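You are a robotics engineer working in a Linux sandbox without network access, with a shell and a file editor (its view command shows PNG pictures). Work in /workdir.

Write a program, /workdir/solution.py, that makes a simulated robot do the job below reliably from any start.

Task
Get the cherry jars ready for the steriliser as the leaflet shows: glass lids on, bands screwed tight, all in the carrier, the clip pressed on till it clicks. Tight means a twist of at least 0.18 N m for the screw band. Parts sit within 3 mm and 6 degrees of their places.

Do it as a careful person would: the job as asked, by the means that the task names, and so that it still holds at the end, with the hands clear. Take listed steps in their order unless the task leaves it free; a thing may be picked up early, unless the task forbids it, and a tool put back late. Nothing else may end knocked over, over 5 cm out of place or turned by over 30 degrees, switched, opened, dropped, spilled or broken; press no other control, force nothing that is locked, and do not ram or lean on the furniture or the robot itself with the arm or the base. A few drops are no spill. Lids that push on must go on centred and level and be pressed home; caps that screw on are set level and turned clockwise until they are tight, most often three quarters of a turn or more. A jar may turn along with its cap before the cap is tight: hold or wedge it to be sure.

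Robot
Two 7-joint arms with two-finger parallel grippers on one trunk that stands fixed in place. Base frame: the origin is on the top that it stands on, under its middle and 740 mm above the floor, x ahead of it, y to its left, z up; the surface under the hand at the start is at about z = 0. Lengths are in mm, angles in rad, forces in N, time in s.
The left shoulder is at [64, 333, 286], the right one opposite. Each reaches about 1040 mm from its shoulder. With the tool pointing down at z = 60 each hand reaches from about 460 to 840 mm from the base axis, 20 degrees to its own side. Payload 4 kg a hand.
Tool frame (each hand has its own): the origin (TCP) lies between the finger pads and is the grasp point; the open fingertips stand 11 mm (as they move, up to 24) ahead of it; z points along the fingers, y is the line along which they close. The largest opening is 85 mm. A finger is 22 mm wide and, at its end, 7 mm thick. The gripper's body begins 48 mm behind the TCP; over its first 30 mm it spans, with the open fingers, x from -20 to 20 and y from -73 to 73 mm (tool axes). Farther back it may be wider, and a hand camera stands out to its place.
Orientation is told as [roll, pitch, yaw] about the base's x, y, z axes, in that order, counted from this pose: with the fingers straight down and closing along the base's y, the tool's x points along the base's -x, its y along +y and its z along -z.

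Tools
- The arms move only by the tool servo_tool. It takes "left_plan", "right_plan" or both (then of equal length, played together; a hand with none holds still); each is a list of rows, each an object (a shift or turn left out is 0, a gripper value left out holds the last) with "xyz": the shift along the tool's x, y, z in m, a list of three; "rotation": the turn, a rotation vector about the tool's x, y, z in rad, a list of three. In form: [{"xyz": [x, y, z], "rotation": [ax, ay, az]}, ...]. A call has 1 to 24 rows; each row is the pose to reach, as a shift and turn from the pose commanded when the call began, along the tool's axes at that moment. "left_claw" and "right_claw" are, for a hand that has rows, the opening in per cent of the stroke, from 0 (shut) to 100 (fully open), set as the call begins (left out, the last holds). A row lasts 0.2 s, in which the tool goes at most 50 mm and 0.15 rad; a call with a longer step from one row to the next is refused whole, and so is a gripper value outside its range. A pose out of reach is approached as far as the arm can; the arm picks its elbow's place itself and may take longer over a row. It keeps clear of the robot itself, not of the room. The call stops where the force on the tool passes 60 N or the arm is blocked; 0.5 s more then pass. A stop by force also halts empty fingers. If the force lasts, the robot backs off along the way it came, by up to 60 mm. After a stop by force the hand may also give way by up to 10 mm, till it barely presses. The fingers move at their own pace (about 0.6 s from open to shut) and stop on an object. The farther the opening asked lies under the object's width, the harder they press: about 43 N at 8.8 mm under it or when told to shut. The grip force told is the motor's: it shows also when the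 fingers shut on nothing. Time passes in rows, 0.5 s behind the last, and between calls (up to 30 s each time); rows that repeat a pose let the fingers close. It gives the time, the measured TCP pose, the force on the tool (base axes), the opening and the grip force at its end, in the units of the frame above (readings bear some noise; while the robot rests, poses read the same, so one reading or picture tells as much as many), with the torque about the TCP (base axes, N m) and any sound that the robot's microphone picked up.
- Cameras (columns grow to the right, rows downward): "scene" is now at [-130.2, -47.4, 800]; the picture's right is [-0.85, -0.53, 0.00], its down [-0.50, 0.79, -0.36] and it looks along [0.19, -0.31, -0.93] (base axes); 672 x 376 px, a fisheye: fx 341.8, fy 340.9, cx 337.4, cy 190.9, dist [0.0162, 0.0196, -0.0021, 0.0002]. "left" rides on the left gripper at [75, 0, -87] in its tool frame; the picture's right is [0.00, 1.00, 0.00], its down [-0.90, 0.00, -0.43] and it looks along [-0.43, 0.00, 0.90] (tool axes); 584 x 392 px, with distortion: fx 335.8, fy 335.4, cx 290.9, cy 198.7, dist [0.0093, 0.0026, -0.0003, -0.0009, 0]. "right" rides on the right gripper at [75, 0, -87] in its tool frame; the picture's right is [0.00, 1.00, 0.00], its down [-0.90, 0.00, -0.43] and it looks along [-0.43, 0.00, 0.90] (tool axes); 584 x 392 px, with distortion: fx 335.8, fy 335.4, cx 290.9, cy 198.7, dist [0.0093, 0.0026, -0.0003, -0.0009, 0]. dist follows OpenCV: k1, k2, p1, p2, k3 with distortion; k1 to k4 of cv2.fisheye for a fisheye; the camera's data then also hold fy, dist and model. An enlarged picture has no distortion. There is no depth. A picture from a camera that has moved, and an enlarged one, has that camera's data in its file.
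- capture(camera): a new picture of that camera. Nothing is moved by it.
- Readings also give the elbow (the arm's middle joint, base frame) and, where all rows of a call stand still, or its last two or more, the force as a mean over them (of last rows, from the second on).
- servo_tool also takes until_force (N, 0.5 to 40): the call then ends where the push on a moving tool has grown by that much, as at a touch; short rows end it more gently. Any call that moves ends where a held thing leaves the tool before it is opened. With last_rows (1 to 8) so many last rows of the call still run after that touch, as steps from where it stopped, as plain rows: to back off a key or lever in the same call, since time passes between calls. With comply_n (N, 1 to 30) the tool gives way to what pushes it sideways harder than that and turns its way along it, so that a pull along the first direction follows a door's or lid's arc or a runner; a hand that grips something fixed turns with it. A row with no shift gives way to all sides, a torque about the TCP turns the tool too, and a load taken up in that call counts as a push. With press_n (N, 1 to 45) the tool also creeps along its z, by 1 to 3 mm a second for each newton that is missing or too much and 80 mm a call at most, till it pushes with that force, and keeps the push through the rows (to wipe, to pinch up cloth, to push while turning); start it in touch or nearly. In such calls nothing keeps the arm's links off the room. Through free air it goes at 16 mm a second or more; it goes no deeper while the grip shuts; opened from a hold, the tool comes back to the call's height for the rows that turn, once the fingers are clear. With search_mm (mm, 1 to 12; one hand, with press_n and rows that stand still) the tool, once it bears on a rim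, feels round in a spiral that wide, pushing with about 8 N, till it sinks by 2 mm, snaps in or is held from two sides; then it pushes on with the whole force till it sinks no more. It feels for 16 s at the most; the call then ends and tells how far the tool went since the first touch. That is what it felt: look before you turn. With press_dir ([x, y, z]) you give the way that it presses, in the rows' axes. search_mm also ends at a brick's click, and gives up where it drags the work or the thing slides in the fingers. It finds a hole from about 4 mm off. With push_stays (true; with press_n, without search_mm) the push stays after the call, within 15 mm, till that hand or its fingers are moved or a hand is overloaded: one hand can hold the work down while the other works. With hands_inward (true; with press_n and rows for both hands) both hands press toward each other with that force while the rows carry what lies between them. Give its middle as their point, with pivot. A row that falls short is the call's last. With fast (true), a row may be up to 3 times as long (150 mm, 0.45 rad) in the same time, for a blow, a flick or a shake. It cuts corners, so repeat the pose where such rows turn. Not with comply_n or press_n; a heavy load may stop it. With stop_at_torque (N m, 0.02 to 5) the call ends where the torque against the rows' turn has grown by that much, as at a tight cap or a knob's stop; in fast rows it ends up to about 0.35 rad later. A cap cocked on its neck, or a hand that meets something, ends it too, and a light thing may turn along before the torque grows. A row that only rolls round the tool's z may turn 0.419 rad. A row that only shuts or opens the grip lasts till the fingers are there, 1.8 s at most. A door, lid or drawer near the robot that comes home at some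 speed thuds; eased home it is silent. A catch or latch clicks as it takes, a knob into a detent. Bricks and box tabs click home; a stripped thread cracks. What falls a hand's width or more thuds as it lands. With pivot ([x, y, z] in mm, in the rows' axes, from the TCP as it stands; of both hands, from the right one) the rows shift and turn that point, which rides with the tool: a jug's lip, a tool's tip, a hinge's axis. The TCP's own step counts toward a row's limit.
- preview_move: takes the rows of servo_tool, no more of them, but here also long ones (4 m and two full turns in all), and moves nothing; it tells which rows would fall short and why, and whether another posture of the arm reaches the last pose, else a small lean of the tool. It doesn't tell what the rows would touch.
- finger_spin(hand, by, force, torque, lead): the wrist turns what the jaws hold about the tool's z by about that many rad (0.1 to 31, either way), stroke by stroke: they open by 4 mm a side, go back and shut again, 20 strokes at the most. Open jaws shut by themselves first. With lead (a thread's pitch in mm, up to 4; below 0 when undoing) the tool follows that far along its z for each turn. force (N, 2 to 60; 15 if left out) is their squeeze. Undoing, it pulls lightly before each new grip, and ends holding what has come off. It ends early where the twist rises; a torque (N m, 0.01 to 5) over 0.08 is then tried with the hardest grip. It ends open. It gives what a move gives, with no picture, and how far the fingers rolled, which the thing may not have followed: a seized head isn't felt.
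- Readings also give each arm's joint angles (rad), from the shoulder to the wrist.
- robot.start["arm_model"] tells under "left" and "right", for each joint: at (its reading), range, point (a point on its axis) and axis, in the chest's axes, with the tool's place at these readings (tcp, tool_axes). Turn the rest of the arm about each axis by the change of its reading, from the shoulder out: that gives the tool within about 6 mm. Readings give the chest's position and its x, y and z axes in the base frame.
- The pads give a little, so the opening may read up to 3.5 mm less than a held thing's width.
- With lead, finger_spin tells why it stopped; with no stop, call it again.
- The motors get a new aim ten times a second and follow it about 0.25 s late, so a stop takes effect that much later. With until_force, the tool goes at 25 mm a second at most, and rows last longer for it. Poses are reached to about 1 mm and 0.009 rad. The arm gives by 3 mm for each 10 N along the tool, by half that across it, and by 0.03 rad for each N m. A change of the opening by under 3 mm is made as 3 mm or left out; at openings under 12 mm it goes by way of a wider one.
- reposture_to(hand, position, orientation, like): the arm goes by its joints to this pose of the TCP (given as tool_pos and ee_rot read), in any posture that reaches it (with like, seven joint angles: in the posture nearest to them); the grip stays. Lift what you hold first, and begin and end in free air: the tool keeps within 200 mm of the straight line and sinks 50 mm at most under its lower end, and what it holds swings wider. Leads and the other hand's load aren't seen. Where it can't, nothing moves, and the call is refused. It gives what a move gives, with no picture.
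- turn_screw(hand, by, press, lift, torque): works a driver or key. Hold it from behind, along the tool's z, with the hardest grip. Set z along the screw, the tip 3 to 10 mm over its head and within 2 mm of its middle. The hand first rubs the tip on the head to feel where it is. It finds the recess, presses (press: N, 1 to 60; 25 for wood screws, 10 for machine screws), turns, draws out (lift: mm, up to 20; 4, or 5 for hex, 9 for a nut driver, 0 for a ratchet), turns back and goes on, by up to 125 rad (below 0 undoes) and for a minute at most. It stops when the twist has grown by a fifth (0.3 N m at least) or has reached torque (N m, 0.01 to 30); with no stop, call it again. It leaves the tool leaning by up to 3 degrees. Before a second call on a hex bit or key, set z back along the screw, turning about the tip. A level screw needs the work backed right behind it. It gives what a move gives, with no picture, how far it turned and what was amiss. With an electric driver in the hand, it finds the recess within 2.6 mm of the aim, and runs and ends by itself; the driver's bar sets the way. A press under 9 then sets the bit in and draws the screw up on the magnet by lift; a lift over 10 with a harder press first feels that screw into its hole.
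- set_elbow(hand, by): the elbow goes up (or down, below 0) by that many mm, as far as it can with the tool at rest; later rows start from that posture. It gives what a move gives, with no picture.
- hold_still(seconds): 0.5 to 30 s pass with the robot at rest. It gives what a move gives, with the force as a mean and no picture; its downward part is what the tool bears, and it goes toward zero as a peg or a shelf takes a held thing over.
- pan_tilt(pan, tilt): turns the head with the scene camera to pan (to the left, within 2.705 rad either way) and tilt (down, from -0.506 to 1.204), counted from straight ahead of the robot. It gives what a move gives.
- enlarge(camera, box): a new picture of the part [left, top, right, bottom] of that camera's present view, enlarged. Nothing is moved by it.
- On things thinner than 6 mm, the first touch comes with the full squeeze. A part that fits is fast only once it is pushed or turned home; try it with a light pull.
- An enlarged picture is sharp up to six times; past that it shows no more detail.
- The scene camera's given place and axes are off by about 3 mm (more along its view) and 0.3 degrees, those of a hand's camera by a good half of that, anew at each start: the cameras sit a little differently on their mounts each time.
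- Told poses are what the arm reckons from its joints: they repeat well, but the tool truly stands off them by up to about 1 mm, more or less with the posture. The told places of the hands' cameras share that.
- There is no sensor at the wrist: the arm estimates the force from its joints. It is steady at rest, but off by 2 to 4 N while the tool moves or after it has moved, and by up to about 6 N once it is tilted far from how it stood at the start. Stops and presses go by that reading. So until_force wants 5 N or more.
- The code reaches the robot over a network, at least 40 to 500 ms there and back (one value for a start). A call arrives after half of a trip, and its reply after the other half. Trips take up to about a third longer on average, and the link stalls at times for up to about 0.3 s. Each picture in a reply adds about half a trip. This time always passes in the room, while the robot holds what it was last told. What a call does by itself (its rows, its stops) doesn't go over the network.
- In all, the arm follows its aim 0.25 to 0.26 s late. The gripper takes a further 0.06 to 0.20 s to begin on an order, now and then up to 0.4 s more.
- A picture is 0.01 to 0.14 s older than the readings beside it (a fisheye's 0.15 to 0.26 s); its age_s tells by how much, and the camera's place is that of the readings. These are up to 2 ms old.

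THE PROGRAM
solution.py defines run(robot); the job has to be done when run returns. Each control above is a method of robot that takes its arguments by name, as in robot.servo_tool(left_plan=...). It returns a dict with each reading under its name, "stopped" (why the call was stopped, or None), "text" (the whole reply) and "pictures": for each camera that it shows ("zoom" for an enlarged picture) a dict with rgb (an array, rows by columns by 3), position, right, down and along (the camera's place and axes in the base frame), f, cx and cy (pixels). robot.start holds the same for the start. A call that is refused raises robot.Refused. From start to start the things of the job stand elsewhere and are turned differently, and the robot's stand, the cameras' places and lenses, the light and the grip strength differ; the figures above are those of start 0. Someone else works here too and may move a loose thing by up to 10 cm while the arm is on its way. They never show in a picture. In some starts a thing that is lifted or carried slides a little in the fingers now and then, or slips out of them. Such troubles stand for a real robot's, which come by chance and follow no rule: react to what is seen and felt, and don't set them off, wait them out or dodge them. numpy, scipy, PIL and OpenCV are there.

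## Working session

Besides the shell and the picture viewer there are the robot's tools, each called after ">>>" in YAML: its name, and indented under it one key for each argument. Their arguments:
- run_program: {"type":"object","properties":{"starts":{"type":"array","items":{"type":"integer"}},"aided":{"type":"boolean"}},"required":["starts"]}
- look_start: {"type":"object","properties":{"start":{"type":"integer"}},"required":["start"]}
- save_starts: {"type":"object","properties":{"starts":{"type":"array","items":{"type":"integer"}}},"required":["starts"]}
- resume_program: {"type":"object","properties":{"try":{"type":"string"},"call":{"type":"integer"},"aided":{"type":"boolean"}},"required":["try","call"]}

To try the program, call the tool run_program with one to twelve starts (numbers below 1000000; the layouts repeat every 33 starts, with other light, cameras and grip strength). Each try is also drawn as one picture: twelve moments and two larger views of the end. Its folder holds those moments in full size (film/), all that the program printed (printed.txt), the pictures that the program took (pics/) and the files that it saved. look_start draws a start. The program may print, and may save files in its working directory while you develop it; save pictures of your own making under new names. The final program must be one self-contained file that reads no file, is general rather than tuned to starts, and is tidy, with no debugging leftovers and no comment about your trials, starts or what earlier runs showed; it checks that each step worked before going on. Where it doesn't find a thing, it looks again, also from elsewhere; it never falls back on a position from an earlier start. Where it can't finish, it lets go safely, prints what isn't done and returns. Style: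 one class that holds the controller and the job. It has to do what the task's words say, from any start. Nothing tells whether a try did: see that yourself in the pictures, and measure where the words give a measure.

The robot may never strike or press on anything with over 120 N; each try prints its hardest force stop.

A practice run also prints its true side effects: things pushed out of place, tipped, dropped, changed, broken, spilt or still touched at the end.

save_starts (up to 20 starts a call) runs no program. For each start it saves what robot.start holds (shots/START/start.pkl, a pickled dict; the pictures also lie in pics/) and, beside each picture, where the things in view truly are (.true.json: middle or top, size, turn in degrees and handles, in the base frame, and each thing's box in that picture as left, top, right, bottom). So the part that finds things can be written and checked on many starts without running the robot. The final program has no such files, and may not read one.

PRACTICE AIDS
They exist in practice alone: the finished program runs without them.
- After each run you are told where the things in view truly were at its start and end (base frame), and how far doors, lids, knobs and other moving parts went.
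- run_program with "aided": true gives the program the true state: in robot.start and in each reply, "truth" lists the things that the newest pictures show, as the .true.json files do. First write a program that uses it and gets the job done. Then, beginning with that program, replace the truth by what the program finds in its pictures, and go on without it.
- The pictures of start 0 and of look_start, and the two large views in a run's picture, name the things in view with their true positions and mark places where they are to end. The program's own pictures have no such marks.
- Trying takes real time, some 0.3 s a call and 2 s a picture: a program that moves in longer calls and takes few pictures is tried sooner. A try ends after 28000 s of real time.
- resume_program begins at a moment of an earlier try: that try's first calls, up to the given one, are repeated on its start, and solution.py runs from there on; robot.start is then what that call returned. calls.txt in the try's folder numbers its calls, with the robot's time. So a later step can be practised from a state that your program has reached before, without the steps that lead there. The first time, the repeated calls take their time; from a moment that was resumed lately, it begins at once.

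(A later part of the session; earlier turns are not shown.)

```bash
cd /workdir && cat dev/lib.py && ls runs dev shots/0 shots/0/pics
```

```text
import numpy as np, cv2, pickle, json
from scipy.spatial.transform import Rotation as Rot
R0=np.diag([-1.,1,-1])
def rz(a): return Rot.from_rotvec([0,0,a]).as_matrix()
def ry(a): return Rot.from_rotvec([0,a,0]).as_matrix()
def down(yaw,lean=0): return rz(yaw)@ry(lean)@R0
class B:
    def __init__(s,robot):
        s.r=robot; s.s=dict(robot.start); s.n=0
    def up(s,r):
        s.s.update({k:v for k,v in r.items() if k!='pictures'}); return r
    def pose(s,h): return np.array(s.s[h+'_tool_pos'],float), Rot.from_euler('xyz',s.s[h+'_ee_rot']).as_matrix()@R0
    def show(s,h,tag=''):
        print(tag,'t',s.s['time'],h,s.s[h+'_tool_pos'],s.s[h+'_ee_rot'],'F',s.s[h+'_force'],'T',s.s[h+'_wrist_torque'],'w',s.s[h+'_width'],s.s[h+'_gripper_force'],'q',s.s[h+'_joint angles'],s.extra())
    def extra(s):
        return [l[:230] for l in s.s['text'].split('\n') if not l.startswith(('left_','right_','time','chest','head','left joints','right joints'))]
    def move(s,h,p=None,R=None,step=35,astep=0.12,claw=None,hold=0,turn=None,**kw):
        p0,Ra=s.pose(h)
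        p=p0 if p is None else np.array(p,float); R=Ra if R is None else R
        w=Rot.from_matrix(Ra.T@R).as_rotvec()
        if turn is not None: w=np.array([0,0,turn])
        n=int(max(1,np.ceil(np.linalg.norm(p-p0)/step),np.ceil(np.linalg.norm(w)/astep)))
        P=[(p0+(p-p0)*(i+1)/n,Ra@Rot.from_rotvec(w*(i+1)/n).as_matrix()) for i in range(n)]
        P+=[P[-1]]*hold
        while P:
            c,P=P[:24],P[24:]
            p0,Ra=s.pose(h)
            rows=[{'xyz':list(map(float,Ra.T@(a-p0)/1000)),'rotation':list(map(float,Rot.from_matrix(Ra.T@b).as_rotvec()))} for a,b in c]
            a={h+'_plan':rows}
            if claw is not None: a[h+'_claw']=claw
            r=s.up(s.r.servo_tool(**a,**kw))
            if r['stopped']: break
        return r
    def grip(s,h,mm):
        return s.up(s.r.servo_tool(**{h+'_plan':[{'xyz':[0,0,0]}],h+'_claw':float(np.clip(mm/0.85,0,100))}))
    def things(s,name): return [t for t in s.s['truth'] if t['name']==name]
    def save(s,name,pic):
        cv2.imwrite(name+'.png',pic['rgb'][:,:,::-1])
        pickle.dump({'pic':pic,'s':{k:v for k,v in s.s.items() if k!='pictures'}},open(name+'.pkl','wb'))
    def cap(s,cam,name):
        r=s.r.capture(camera=cam); s.s['truth']=r.get('truth'); s.save(name,r['pictures'][cam]); return r['pictures'][cam]
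    def zoom(s,h,c,rad,name):
        p,R=s.pose(h); cp=p+R@[75,0,-87]; d=R.T@(np.array(c)-cp)
        al=d@[-0.43,0,0.903]; u=290.9+335.8*d[1]/al; v=198.7+335.4*(d@[-0.903,0,-0.43])/al; k=335.8*rad/al
        box=[int(max(0,u-k)),int(max(0,v-k)),int(min(584,u+k)),int(min(392,v+k))]
        r=s.r.enlarge(camera=h,box=box); s.s['truth']=r.get('truth'); s.save(name,r['pictures']['zoom']); return r['pictures']['zoom']
class Arm:
    def __init__(s,m,chest):
        P=np.array(m['point'],float)+chest; A=np.array(m['axis'],float); A/=np.linalg.norm(A,axis=1)[:,None]; t=np.array(m['tcp'])+chest; T=np.array(m['tool_axes']).T
        for j in range(7):
            R=Rot.from_rotvec(-A[j]*m['at'][j]).as_matrix()
            P[j+1:]=(P[j+1:]-P[j])@R.T+P[j]; A[j+1:]=A[j+1:]@R.T; t=R@(t-P[j])+P[j]; T=R@T
        s.P,s.A,s.t,s.T=P,A,t,Rot.from_matrix(T).as_matrix(); s.lim=np.array(m['range']); s.sg=-np.sign(A[0,2])
    def fk(s,q):
        R=np.eye(3); p=np.zeros(3); P=[];A=[]
        for j in range(7):
            P.append(R@s.P[j]+p); A.append(R@s.A[j])
            Rj=cv2.Rodrigues(s.A[j]*q[j])[0]
            p=p+R@(s.P[j]-Rj@s.P[j]); R=R@Rj
        return R@s.t+p,R@s.T,np.array(P),np.array(A)
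    def jac(s,q):
        p,R,P,A=s.fk(q); return np.vstack([np.cross(A,p-P).T/1000,A.T])
    def ik(s,p,R,q,fix3=True):
        q=np.array(q,float)
        for i in range(100):
            a,b,P,A=s.fk(q); e=np.r_[(p-a)/1000,Rot.from_matrix(R@b.T).as_rotvec()]
            if np.linalg.norm(e)<1e-5: break
            J=s.jac(q)
            if fix3: J[:,2]=0
            d=J.T@np.linalg.solve(J@J.T+1e-4*np.eye(6),e); q+=d*min(1,0.3/np.abs(d).max())
        return q
    def up(s,p,R):
        p=np.array(p,float); w=p-R[:,2]*309.5-s.P[0]; az=np.arctan2(w[1],w[0]); yaw=np.arctan2(R[0,1]*-1,R[1,1])
        q7=(np.pi+s.sg*(az-yaw)+np.pi)%(2*np.pi)-np.pi
        return s.ik(p,R,[-s.sg*az,0.4,0,1.6,0,1.14,q7])
def _init(s,robot):
    s.r=robot; s.s=dict(robot.start); s.n=0
    if 'arm_model' in s.s: s.arm={h:Arm(s.s['arm_model'][h],np.array([0,0,285.8])) for h in ['left','right']}
    else:
        s.arm={}
        for h,g in [('left',1),('right',-1)]:
            s.arm[h]=Arm(dict(point=[[60,330*g,-128.3],[60,335.4*g,0],[60,341.8*g,210.4],[60,335.4*g,420.8],[60,329*g,629.2],[60,328.8*g,735.1],[60,328.65*g,902.6]],tcp=[60,328.6*g,1044.6],axis=[[0,0,-g],[0,1,0],[0,0,g],[0,1,0],[0,0,g],[0,1,0],[0,0,g]],tool_axes=np.diag([-1.,-1,1]),at=[0]*7,range=[[-3,3]]*7),np.array([0,0,285.8]))
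B.__init__=_init
def _rep(s,h,p,R,q=None):
    if q is None: q=s.arm[h].up(p,R)
    e=Rot.from_matrix(R@R0).as_euler('xyz')
    r=s.up(s.r.reposture_to(hand=h,position=list(map(float,p)),orientation=list(map(float,e)),like=list(map(float,q))))
    print('  want',np.round(q,3)); return r
B.rep=_rep
def best_ik(a,p,R,n=60):
    rng=np.random.default_rng(0); best=None
    for i in range(n):
        q=rng.uniform(-1,1,7)*[2,1,1.5,1,2.5,1.8,2.5]+[0,0.7,0,1.5,0,0,0]
        q=a.ik(np.array(p,float),R,q,False); q=(q+np.pi)%(2*np.pi)-np.pi
        t,T,P,_=a.fk(q)
        if np.linalg.norm(t-p)>0.5 or q[3]<0.2 or q[3]>2.45 or abs(q[5])>1.95 or np.abs(q).max()>2.7: continue
        c=-P[3,2]+20*np.abs(q).max()
        if best is None or c<best[0]: best=(c,q)
    return best[1]
dev:
grid.py
lib.py
m0.jpg
m1.jpg
m2.jpg
m3.jpg
mk.sh
mont.py
pinv.py
t.jpg
tile.py

runs:
002_start1
004_start4
005_start16
006_start16
007_start16
008_start16
009_start16
010_start16
011_start16
012_start16
013_start16
014_start16
015_start16

shots/0:
pics
start.pkl

shots/0/pics:
000_left.json
000_left.png
000_left.true.json
000_right.json
000_right.png
000_right.true.json
000_scene.json
000_scene.png
000_scene.true.json
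```

View /workdir/start0/pics/000_scene.png

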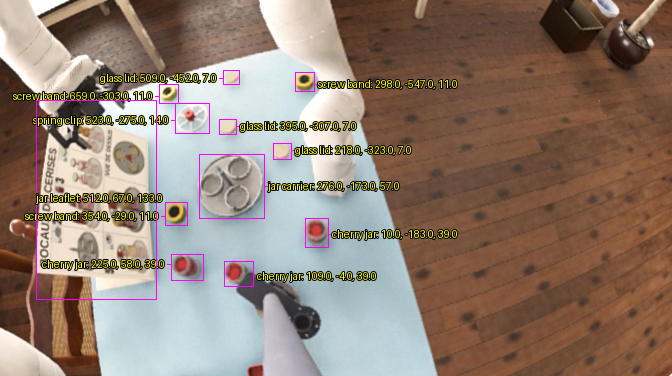

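```bash
cd /workdir && cat > dev/plotl.py <<'E'
import json,numpy as np,cv2,pickle
def things(s):
    d={}
    for c in ['scene','left','right']:
        for t in json.load(open(f'shots/{s}/pics/000_{c}.true.json'))['things']:
            d[(t['name'],tuple(t['centre']))]=t
    return list(d.values())
if __name__=='__main__':
    W=330;S=0.22
    ims=[]
    for s in range(33):
        im=np.full((260,W,3),255,np.uint8)
        f=lambda x,y:(int(W/2-y*S),int(200-x*S))
        for g in(1,-1): cv2.circle(im,f(60,330*g),int(46*S),(0,0,0),-1)
        cv2.circle(im,f(-30,0),int(55*S),(0,0,0),-1)
        n={}
        for t in things(s):
            n[t['name']]=n.get(t['name'],0)+1
            c=t['centre']
            if t['name']=='jar leaflet':
                a=np.radians(t['yaw']);R=np.array([[np.cos(a),-np.sin(a)],[np.sin(a),np.cos(a)]])
                P=[f(*(c[:2]+R@[sx*t['size'][0]/2,sy*t['size'][1]/2])) for sx,sy in[(1,1),(1,-1),(-1,-1),(-1,1)]]
                cv2.polylines(im,[np.array(P)],True,(0,150,0))
            else:
                col={'cherry jar':(0,0,255),'glass lid':(255,150,0),'screw band':(0,180,220),'spring clip':(200,0,200),'jar carrier':(120,120,120)}.get(t['name'],(0,0,0))
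                cv2.circle(im,f(*c[:2]),int(t['size'][0]/2*S),col,-1)
        st=pickle.load(open(f'shots/{s}/start.pkl','rb'))
        for h in('left','right'): cv2.drawMarker(im,f(*st[h+'_tool_pos'][:2]),(0,0,0),cv2.MARKER_CROSS,8)
        cv2.putText(im,f'{s} n={sum(n.values())}',(3,255),0,0.5,(0,0,0)); cv2.rectangle(im,(0,0),(W-1,259),(0,0,0))
        ims.append(im)
    ims+=[ims[0]*0]*2
    cv2.imwrite('dev/lay.png',np.vstack([np.hstack(ims[i*5:i*5+5]) for i in range(7)]))
E
python dev/plotl.py; ls runs/005_start16 runs/009_start16; cat shots/16/pics/000_scene.true.json | head -c 2500
```

```text
runs/005_start16:
band_full.pkl
band_full.png
band_top.pkl
band_top.png
calls.txt
car_full.pkl
car_full.png
car_side_full.pkl
car_side_full.png
car_top.pkl
car_top.png
clip_full.pkl
clip_full.png
clip_side.pkl
clip_side.png
clip_top.pkl
clip_top.png
film
film.png
jar_full.pkl
jar_full.png
jar_top.pkl
jar_top.png
lid_full.pkl
lid_full.png
lid_side.pkl
lid_side.png
lid_top.pkl
lid_top.png
pics
printed.txt
side_full.pkl
side_full.png
solution.py

runs/009_start16:
band_held.pkl
band_held.png
band_over.pkl
band_over.png
calls.txt
film
film.png
jar_held0.pkl
jar_held0.png
jar_held1.pkl
jar_held1.png
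jar_heldz0.pkl
jar_heldz0.png
jar_heldz1.pkl
jar_heldz1.png
jar_in0.pkl
jar_in0.png
jar_in1.pkl
jar_in1.png
jar_over0.pkl
jar_over0.png
jar_over1.pkl
jar_over1.png
jar_pre0.pkl
jar_pre0.png
jar_pre1.pkl
jar_pre1.png
lid_held.pkl
lid_held.png
lid_on.pkl
lid_on.png
lid_over.pkl
lid_over.png
pics
printed.txt
solution.py
{"time_s": 0.0, "things": [{"name": "jar carrier", "centre": [276.0, 61.0, 57.0], "size": [174.0, 174.0, 113.0], "yaw": 98.0, "tilt": 0, "foot_top_z": [0.0, 113.0], "box": [278, 180, 347, 242]}, {"name": "cherry jar", "centre": [443.0, 331.0, 39.0], "size": [52.0, 52.0, 78.0], "yaw": -89.0, "tilt": 0, "foot_top_z": [0.0, 78.0], "box": [208, 137, 230, 166]}, {"name": "glass lid", "centre": [172.0, -122.0, 7.0], "size": [46.0, 46.0, 14.0], "yaw": 107.0, "tilt": 0, "foot_top_z": [0.0, 14.0], "box": [376, 239, 395, 257]}, {"name": "cherry jar", "centre": [470.0, 167.0, 39.0], "size": [52.0, 52.0, 78.0], "yaw": -63.0, "tilt": 0, "foot_top_z": [0.0, 78.0], "box": [265, 130, 288, 156]}, {"name": "glass lid", "centre": [315.0, -317.0, 7.0], "size": [46.0, 46.0, 14.0], "yaw": 79.0, "tilt": 0, "foot_top_z": [0.0, 14.0], "box": [444, 188, 460, 204]}, {"name": "cherry jar", "centre": [270.0, 236.0, 39.0], "size": [52.0, 52.0, 78.0], "yaw": -13.0, "tilt": 0, "foot_top_z": [0.0, 78.0], "box": [231, 192, 257, 222]}, {"name": "glass lid", "centre": [529.0, -206.0, 7.0], "size": [46.0, 46.0, 14.0], "yaw": 113.0, "tilt": 0, "foot_top_z": [0.0, 14.0], "box": [397, 125, 414, 140]}, {"name": "screw band", "centre": [500.0, 70.0, 11.0], "size": [55.0, 55.0, 21.0], "yaw": 111.0, "tilt": 0, "foot_top_z": [0.0, 21.0], "box": [303, 131, 322, 150]}, {"name": "screw band", "centre": [316.0, -160.0, 11.0], "size": [55.0, 55.0, 21.0], "yaw": 83.0, "tilt": 0, "foot_top_z": [0.0, 21.0], "box":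 [386, 185, 407, 208]}, {"name": "screw band", "centre": [207.0, -294.0, 11.0], "size": [55.0, 55.0, 21.0], "yaw": -73.0, "tilt": 0, "foot_top_z": [0.0, 21.0], "box": [439, 221, 461, 245]}, {"name": "spring clip", "centre": [497.0, -89.0, 14.0], "size": [104.0, 104.0, 28.0], "yaw": -80.0, "tilt": 0, "foot_top_z": [0.0, 28.0], "box": [349, 128, 384, 158]}, {"name": "jar leaflet", "centre": [650.0, 119.0, 133.0], "size": [420.0, 193.0, 265.0], "yaw": -82.0, "tilt": 0, "foot_top_z": [0.0, 265.0], "box": [207, 20, 369, 136]}]}
```

View /workdir/dev/lay.png

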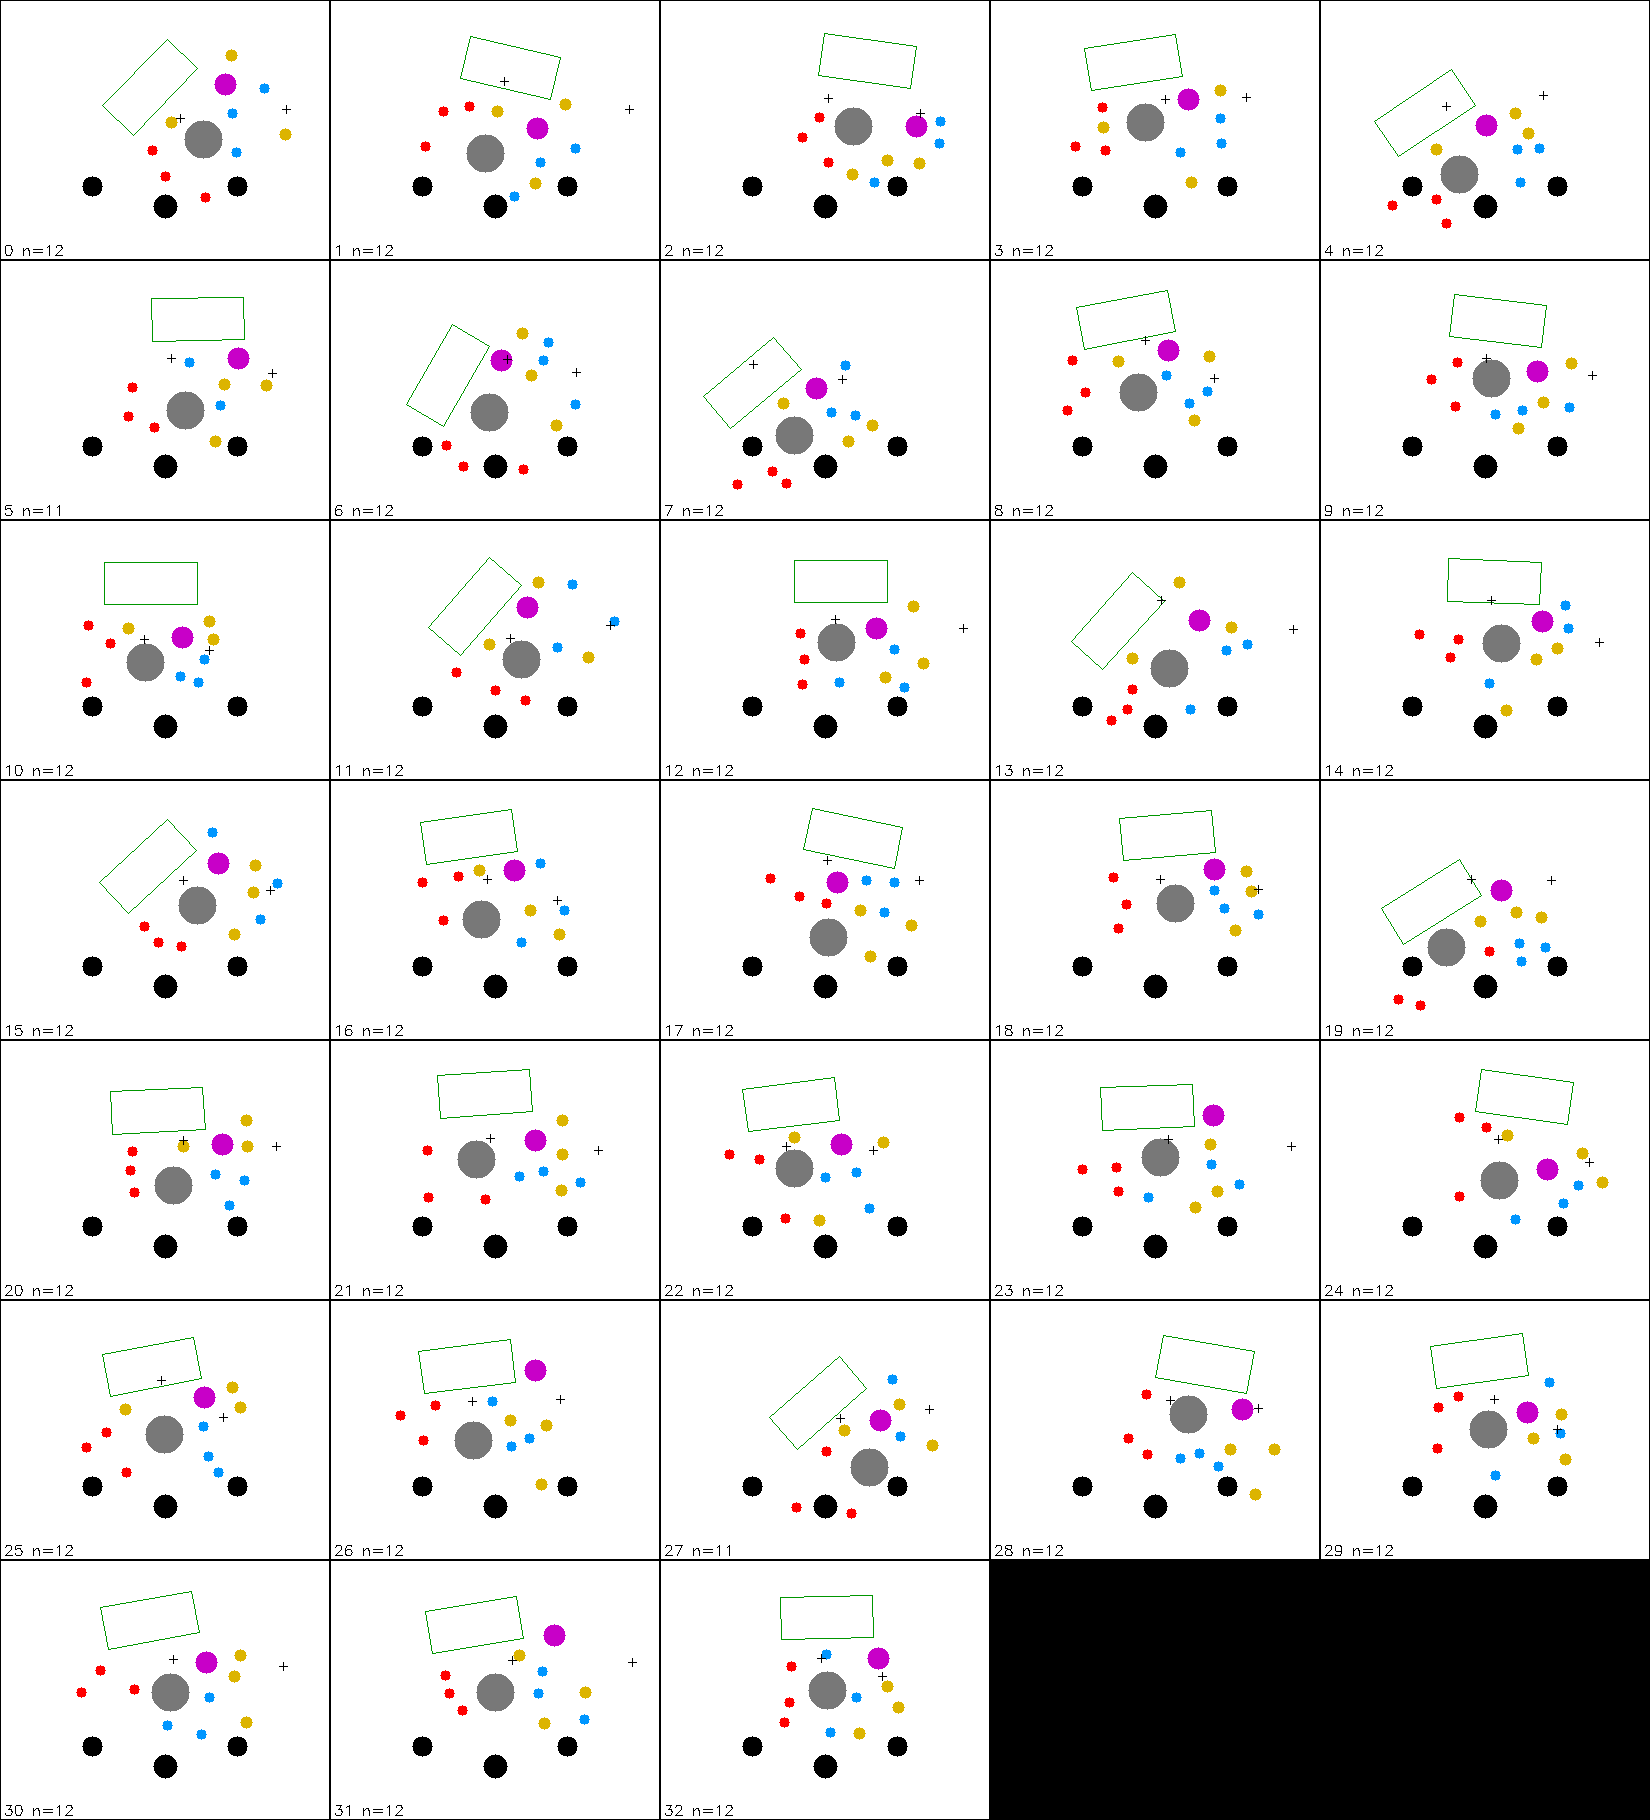

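```bash
cd /workdir && cat dev/tile.py && cd runs/009_start16 && python ../../dev/tile.py 4 440 jar_pre0.png jar_held0.png jar_over0.png jar_in0.png jar_pre1.png jar_over1.png jar_in1.png lid_held.png lid_over.png lid_on.png band_held.png band_over.png ../005_start16/band_full.png ../005_start16/lid_full.png ../005_start16/clip_full.png ../005_start16/car_full.png; ls dev 2>/dev/null; ls /workdir/dev
```

```text
import sys,cv2,numpy as np
# tile.py cols size files...
c=int(sys.argv[1]); S=int(sys.argv[2]); ims=[]
L=[cv2.imread(f) for f in sys.argv[3:]]
H=max(int(round(S*i.shape[0]/i.shape[1])) for i in L)
for f,i in zip(sys.argv[3:],L):
    i=cv2.resize(i,(S,int(round(S*i.shape[0]/i.shape[1]))),interpolation=cv2.INTER_AREA); o=np.zeros((H,S,3),np.uint8); o[:i.shape[0]]=i
    cv2.putText(o,f.split('/')[-1][:-4],(3,14),0,0.5,(0,0,0),3);cv2.putText(o,f.split('/')[-1][:-4],(3,14),0,0.5,(0,255,255),1); ims.append(o)
while len(ims)%c: ims.append(ims[0]*0)
cv2.imwrite('/workdir/dev/t.jpg',np.vstack([np.hstack(ims[i:i+c]) for i in range(0,len(ims),c)]),[1,90])
grid.py
lay.png
lib.py
m0.jpg
m1.jpg
m2.jpg
m3.jpg
mk.sh
mont.py
pinv.py
plotl.py
t.jpg
tile.py
```

View /workdir/dev/t.jpg

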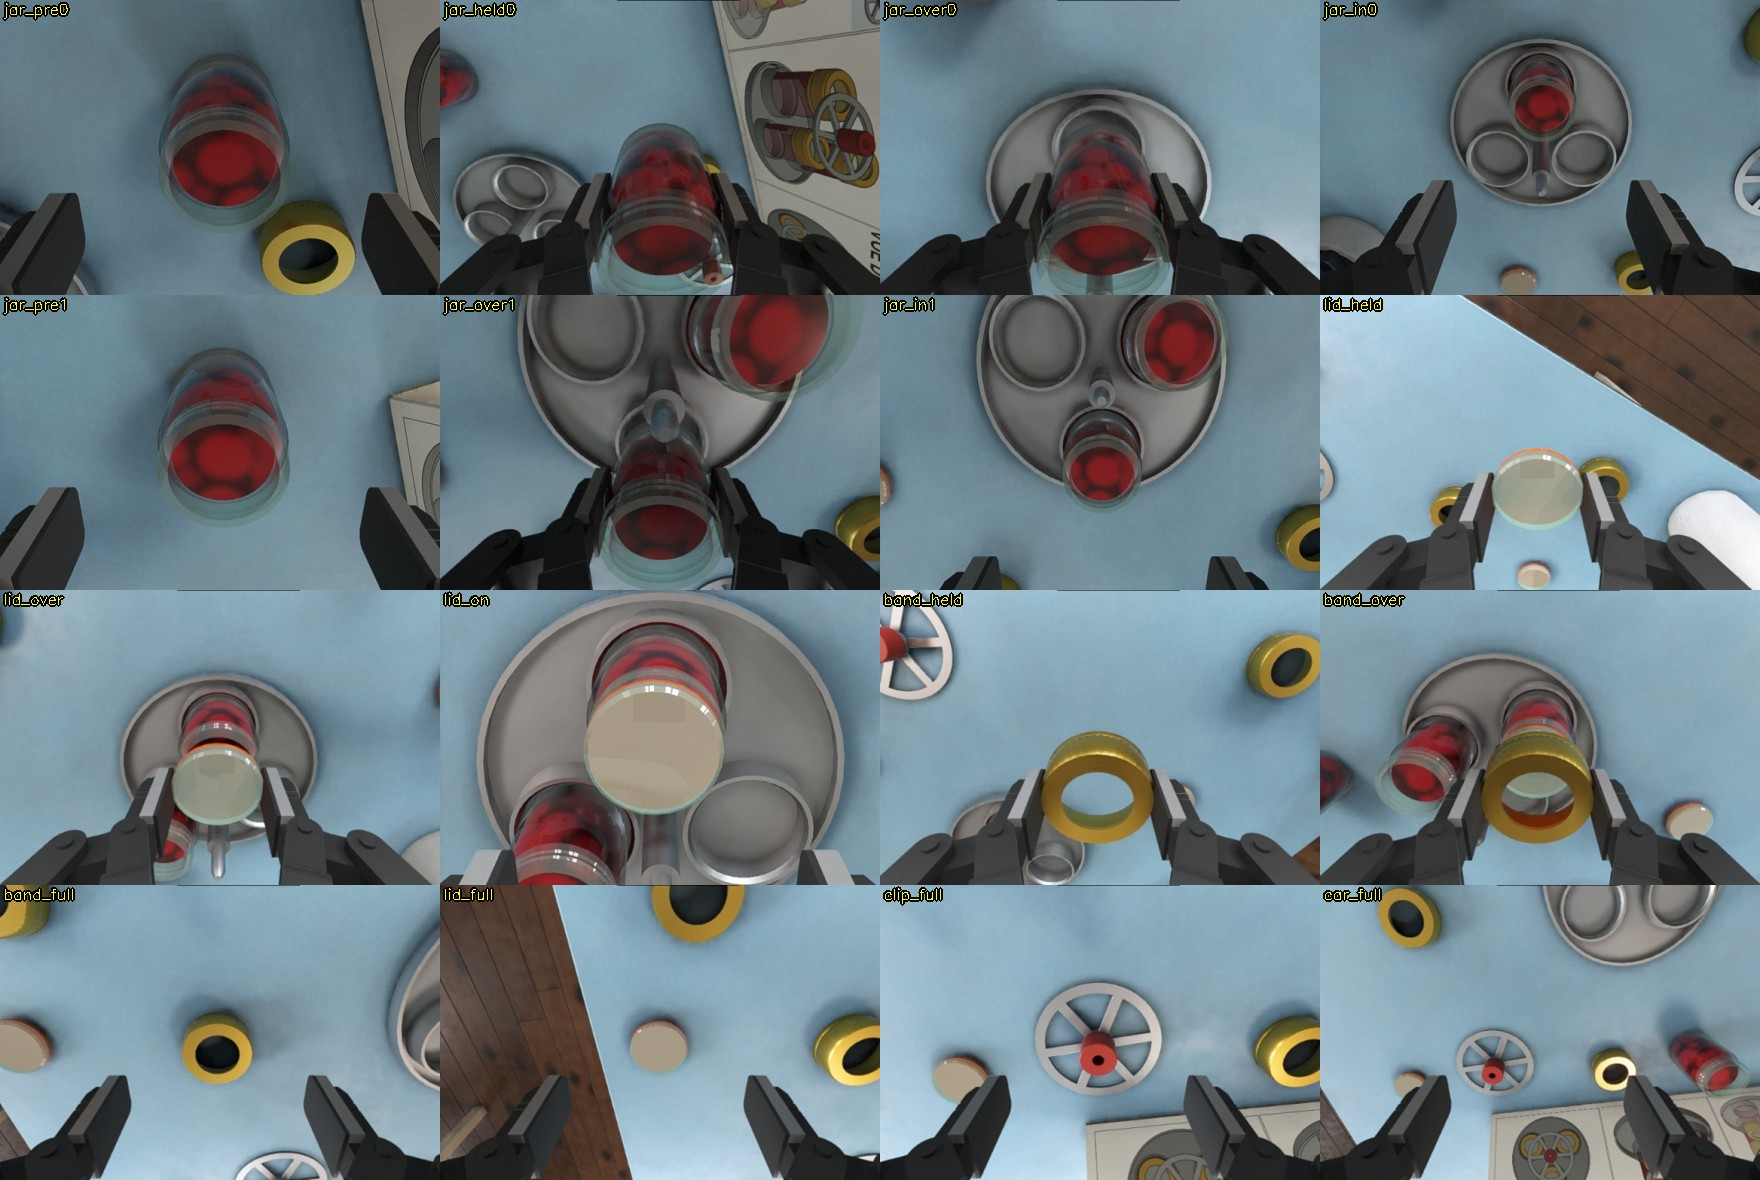

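```bash
cd /workdir && for r in 013 014; do echo == $r; sed -n '/^def run/,$p' runs/${r}_start16/solution.py; cut -c1-330 runs/${r}_start16/printed.txt | head -12; ls runs/${r}_start16 runs/${r}_start16/film; done
```

```text
== 013
def run(robot):
    b=B(robot); b.up(robot.hold_still(seconds=0.5))
    h='right'
    def sh(tag): print(tag,b.s[h+'_tool_pos'],b.s[h+'_force'],b.s[h+'_wrist_torque'],b.s[h+'_width'],b.extra(),tr(b))
    b.grip(h,63); b.move(h,[306.3,23.7,92],down(3.03)); b.grip(h,0); sh('regrip')
    P=np.array([306.3,23.7,14]); inw=np.array([-0.643,0.766,0]); ax=np.cross([0,0,1],inw); yaw=3.03
    for al in [0.02,0.04,0.06,0.08,0.10,0.12,0.14]:
        T=Rot.from_rotvec(ax*al).as_matrix()
        p=P+T@[0,0,78+24*al-1.5]
        b.move(h,p,T@down(yaw)); sh(f'lean {al}')
        for i in range(2):
            yaw-=0.1
            b.move(h,p,T@down(yaw),astep=0.04); sh('   tw')
    b.move(h,[306.3,23.7,92],down(yaw)); sh('back'); b.grip(h,63); b.move(h,[306.3,23.7,150]); sh('up')
regrip [305.9, 23.7, 92.1] [-0.6, -0.3, 0.7] [0.14, -0.1, -0.03] 54.7 [] ([276.0, 61.0], 98.0, 0, [306.0, 24.0, 43.0], 152.0, 0, 0, -12.0)
lean 0.02 [305.5, 25.0, 92.5] [-0.8, -2.8, 4.9] [0.29, 0.23, -0.04] 54.7 [] ([276.0, 61.0], 98.0, 0, [307.0, 24.0, 43.0], 152.0, 1, 1, -12.0)
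   tw [305.3, 25.2, 92.4] [-0.7, -1.2, 5.6] [0.28, 0.33, -0.01] 54.7 [] ([276.0, 61.0], 98.0, 0, [306.0, 25.0, 43.0], 146.0, 0, 1, -11.0)
   tw [305.1, 25.5, 92.4] [-2.2, -2.2, 11.1] [0.49, 0.17, 0.01] 54.7 [] ([276.0, 61.0], 98.0, 0, [306.0, 25.0, 43.0], 141.0, 1, 1, -12.0)
lean 0.04 [304.8, 26.3, 92.3] [-1.7, -3.9, 13.4] [0.6, 0.27, -0.02] 54.7 [] ([276.0, 61.0], 98.0, 0, [306.0, 25.0, 43.0], 140.0, 1, 1, -11.0)
   tw [304.5, 26.0, 92.1] [-1.8, -4.0, 14.4] [0.41, 0.04, -0.01] 54.7 [] ([276.0, 61.0], 98.0, 0, [305.0, 25.0, 43.0], 135.0, 1, 1, -12.0)
   tw [304.9, 26.1, 92.2] [-0.8, -3.5, 14.8] [0.47, 0.08, 0.06] 54.7 [] ([276.0, 61.0], 98.0, 0, [306.0, 25.0, 43.0], 129.0, 1, 1, -12.0)
lean 0.06 [304.0, 26.4, 92.5] [0.2, -3.7, 16.5] [0.46, 0.18, 0.06] 54.7 [] ([276.0, 61.0], 98.0, 0, [305.0, 25.0, 43.0], 129.0, 1, 1, -12.0)
   tw [303.5, 26.4, 92.5] [0.9, -5.4, 17.1] [0.42, 0.17, 0.25] 54.7 [] ([276.0, 61.0], 98.0, 0, [305.0, 25.0, 43.0], 124.0, 1, 1, -12.0)
   tw [303.5, 26.0, 92.4] [1.8, -6.4, 19.1] [0.08, 0.24, 0.21] 54.7 [] ([276.0, 61.0], 98.0, 0, [305.0, 25.0, 43.0], 119.0, 1, 1, -13.0)
lean 0.08 [303.1, 27.5, 92.7] [2.5, -9.3, 20.6] [0.16, 0.42, 0.18] 54.7 [] ([276.0, 61.0], 98.0, 0, [305.0, 25.0, 44.0], 118.0, 2, 2, -12.0)
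   tw [302.6, 27.8, 92.6] [1.9, -11.4, 22.4] [0.01, 0.38, 0.31] 54.7 [] ([276.0, 61.0], 98.0, 0, [304.0, 25.0, 44.0], 114.0, 2, 2, -14.0)
runs/013_start16:
calls.txt
film
film.png
pics
printed.txt
solution.py

runs/013_start16/film:
00_253s.png
01_263s.png
02_269s.png
03_273s.png
04_276s.png
05_280s.png
06_286s.png
07_290s.png
08_294s.png
09_297s.png
10_303s.png
11_307s.png
== 014
def run(robot):
    b=B(robot); b.up(robot.hold_still(seconds=0.5))
    h='right'
    b.grip(h,70); b.move(h,[306.3,23.7,250],down(2.3),claw=100)
    J=np.array([306.3,23.7,47]); R=down(np.radians(-65),1.2); pre=J-R[:,2]*70
    q=best_ik(b.arm[h],pre+[0,0,150],R); b.rep(h,pre+[0,0,150],R,q); b.move(h,pre,R); b.show(h); b.move(h,J,R,step=15); b.move(h,J,R); b.show(h); b.grip(h,0); b.show(h)
    h='left'; y=np.radians(-65)+0.3
    b.rep(h,[306,24,260],down(y+0.3)); b.move(h,[306.3,23.7,130],down(y),claw=78); b.move(h,[306.3,23.7,97],down(y),step=10); b.show(h); b.grip(h,0); b.show(h); print(tr(b))
    def sh(tag): print(tag,b.s[h+'_ee_rot'][2],b.s[h+'_force'],b.s[h+'_wrist_torque'][2],b.s['right_wrist_torque'][2],b.extra(),tr(b))
    for i in range(22):
        b.up(robot.servo_tool(left_plan=[{'rotation':[0,0,0.025]}])); sh(i)
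  want [ 0.164  0.664  0.116  2.026  2.018 -1.447 -0.401]
 t 271.1 right [333.8, -35.1, 72.2] [0.0, 1.204, -1.133] F [-4.0, -0.1, 1.2] T [0.2, -0.07, -0.42] w 85.1 0.1 q [0.122, 1.047, 0.056, 1.988, 1.939, -1.286, -0.087] []
 t 274.1 right [306.2, 24.1, 46.9] [0.002, 1.192, -1.14] F [-2.5, -3.2, -0.1] T [0.53, 0.1, -0.37] w 85.1 0.0 q [0.236, 1.103, -0.014, 2.03, 1.765, -1.182, -0.01] []
 t 276.1 right [306.6, 23.9, 47.6] [0.002, 1.194, -1.138] F [-2.4, -2.8, 0.8] T [0.45, 0.08, -0.41] w 50.9 43.7 q [0.234, 1.101, -0.014, 2.028, 1.766, -1.183, -0.014] []
  want [ 0.89   0.249  0.     1.727 -0.     1.165  2.786]
 t 293.9 left [306.8, 23.5, 97.1] [-0.002, -0.005, -0.836] F [-1.3, 1.2, -0.1] T [-0.15, -0.14, 0.11] w 66.4 0.0 q [0.642, 0.527, -0.339, 1.981, 0.271, 0.672, 2.826] []
 t 295.7 left [306.5, 23.4, 97.4] [-0.004, -0.005, -0.836] F [-0.8, 1.6, 0.0] T [-0.21, -0.13, 0.15] w 54.4 43.8 q [0.641, 0.527, -0.34, 1.981, 0.269, 0.67, 2.827] []
([307.0, 23.0, 43.0], 152.0, 140.0, -12.0)
0 -0.857 [-0.9, 1.3, 0.2] 0.1 -0.67 [] ([307.0, 23.0, 43.0], 151.0, 139.0, -12.0)
1 -0.876 [-1.8, 1.8, 0.8] 0.23 -0.67 [] ([307.0, 23.0, 43.0], 151.0, 138.0, -13.0)
2 -0.899 [-1.7, 1.5, 0.9] 0.11 -0.58 [] ([307.0, 23.0, 43.0], 151.0, 137.0, -14.0)
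3 -0.925 [-1.6, 1.1, 0.2] 0.34 -0.81 [] ([307.0, 23.0, 43.0], 151.0, 136.0, -15.0)
runs/014_start16:
calls.txt
film
film.png
pics
printed.txt
solution.py

runs/014_start16/film:
00_253s.png
01_291s.png
02_300s.png
03_303s.png
04_306s.png
05_311s.png
06_314s.png
07_319s.png
08_322s.png
09_326s.png
10_331s.png
11_333s.png
```

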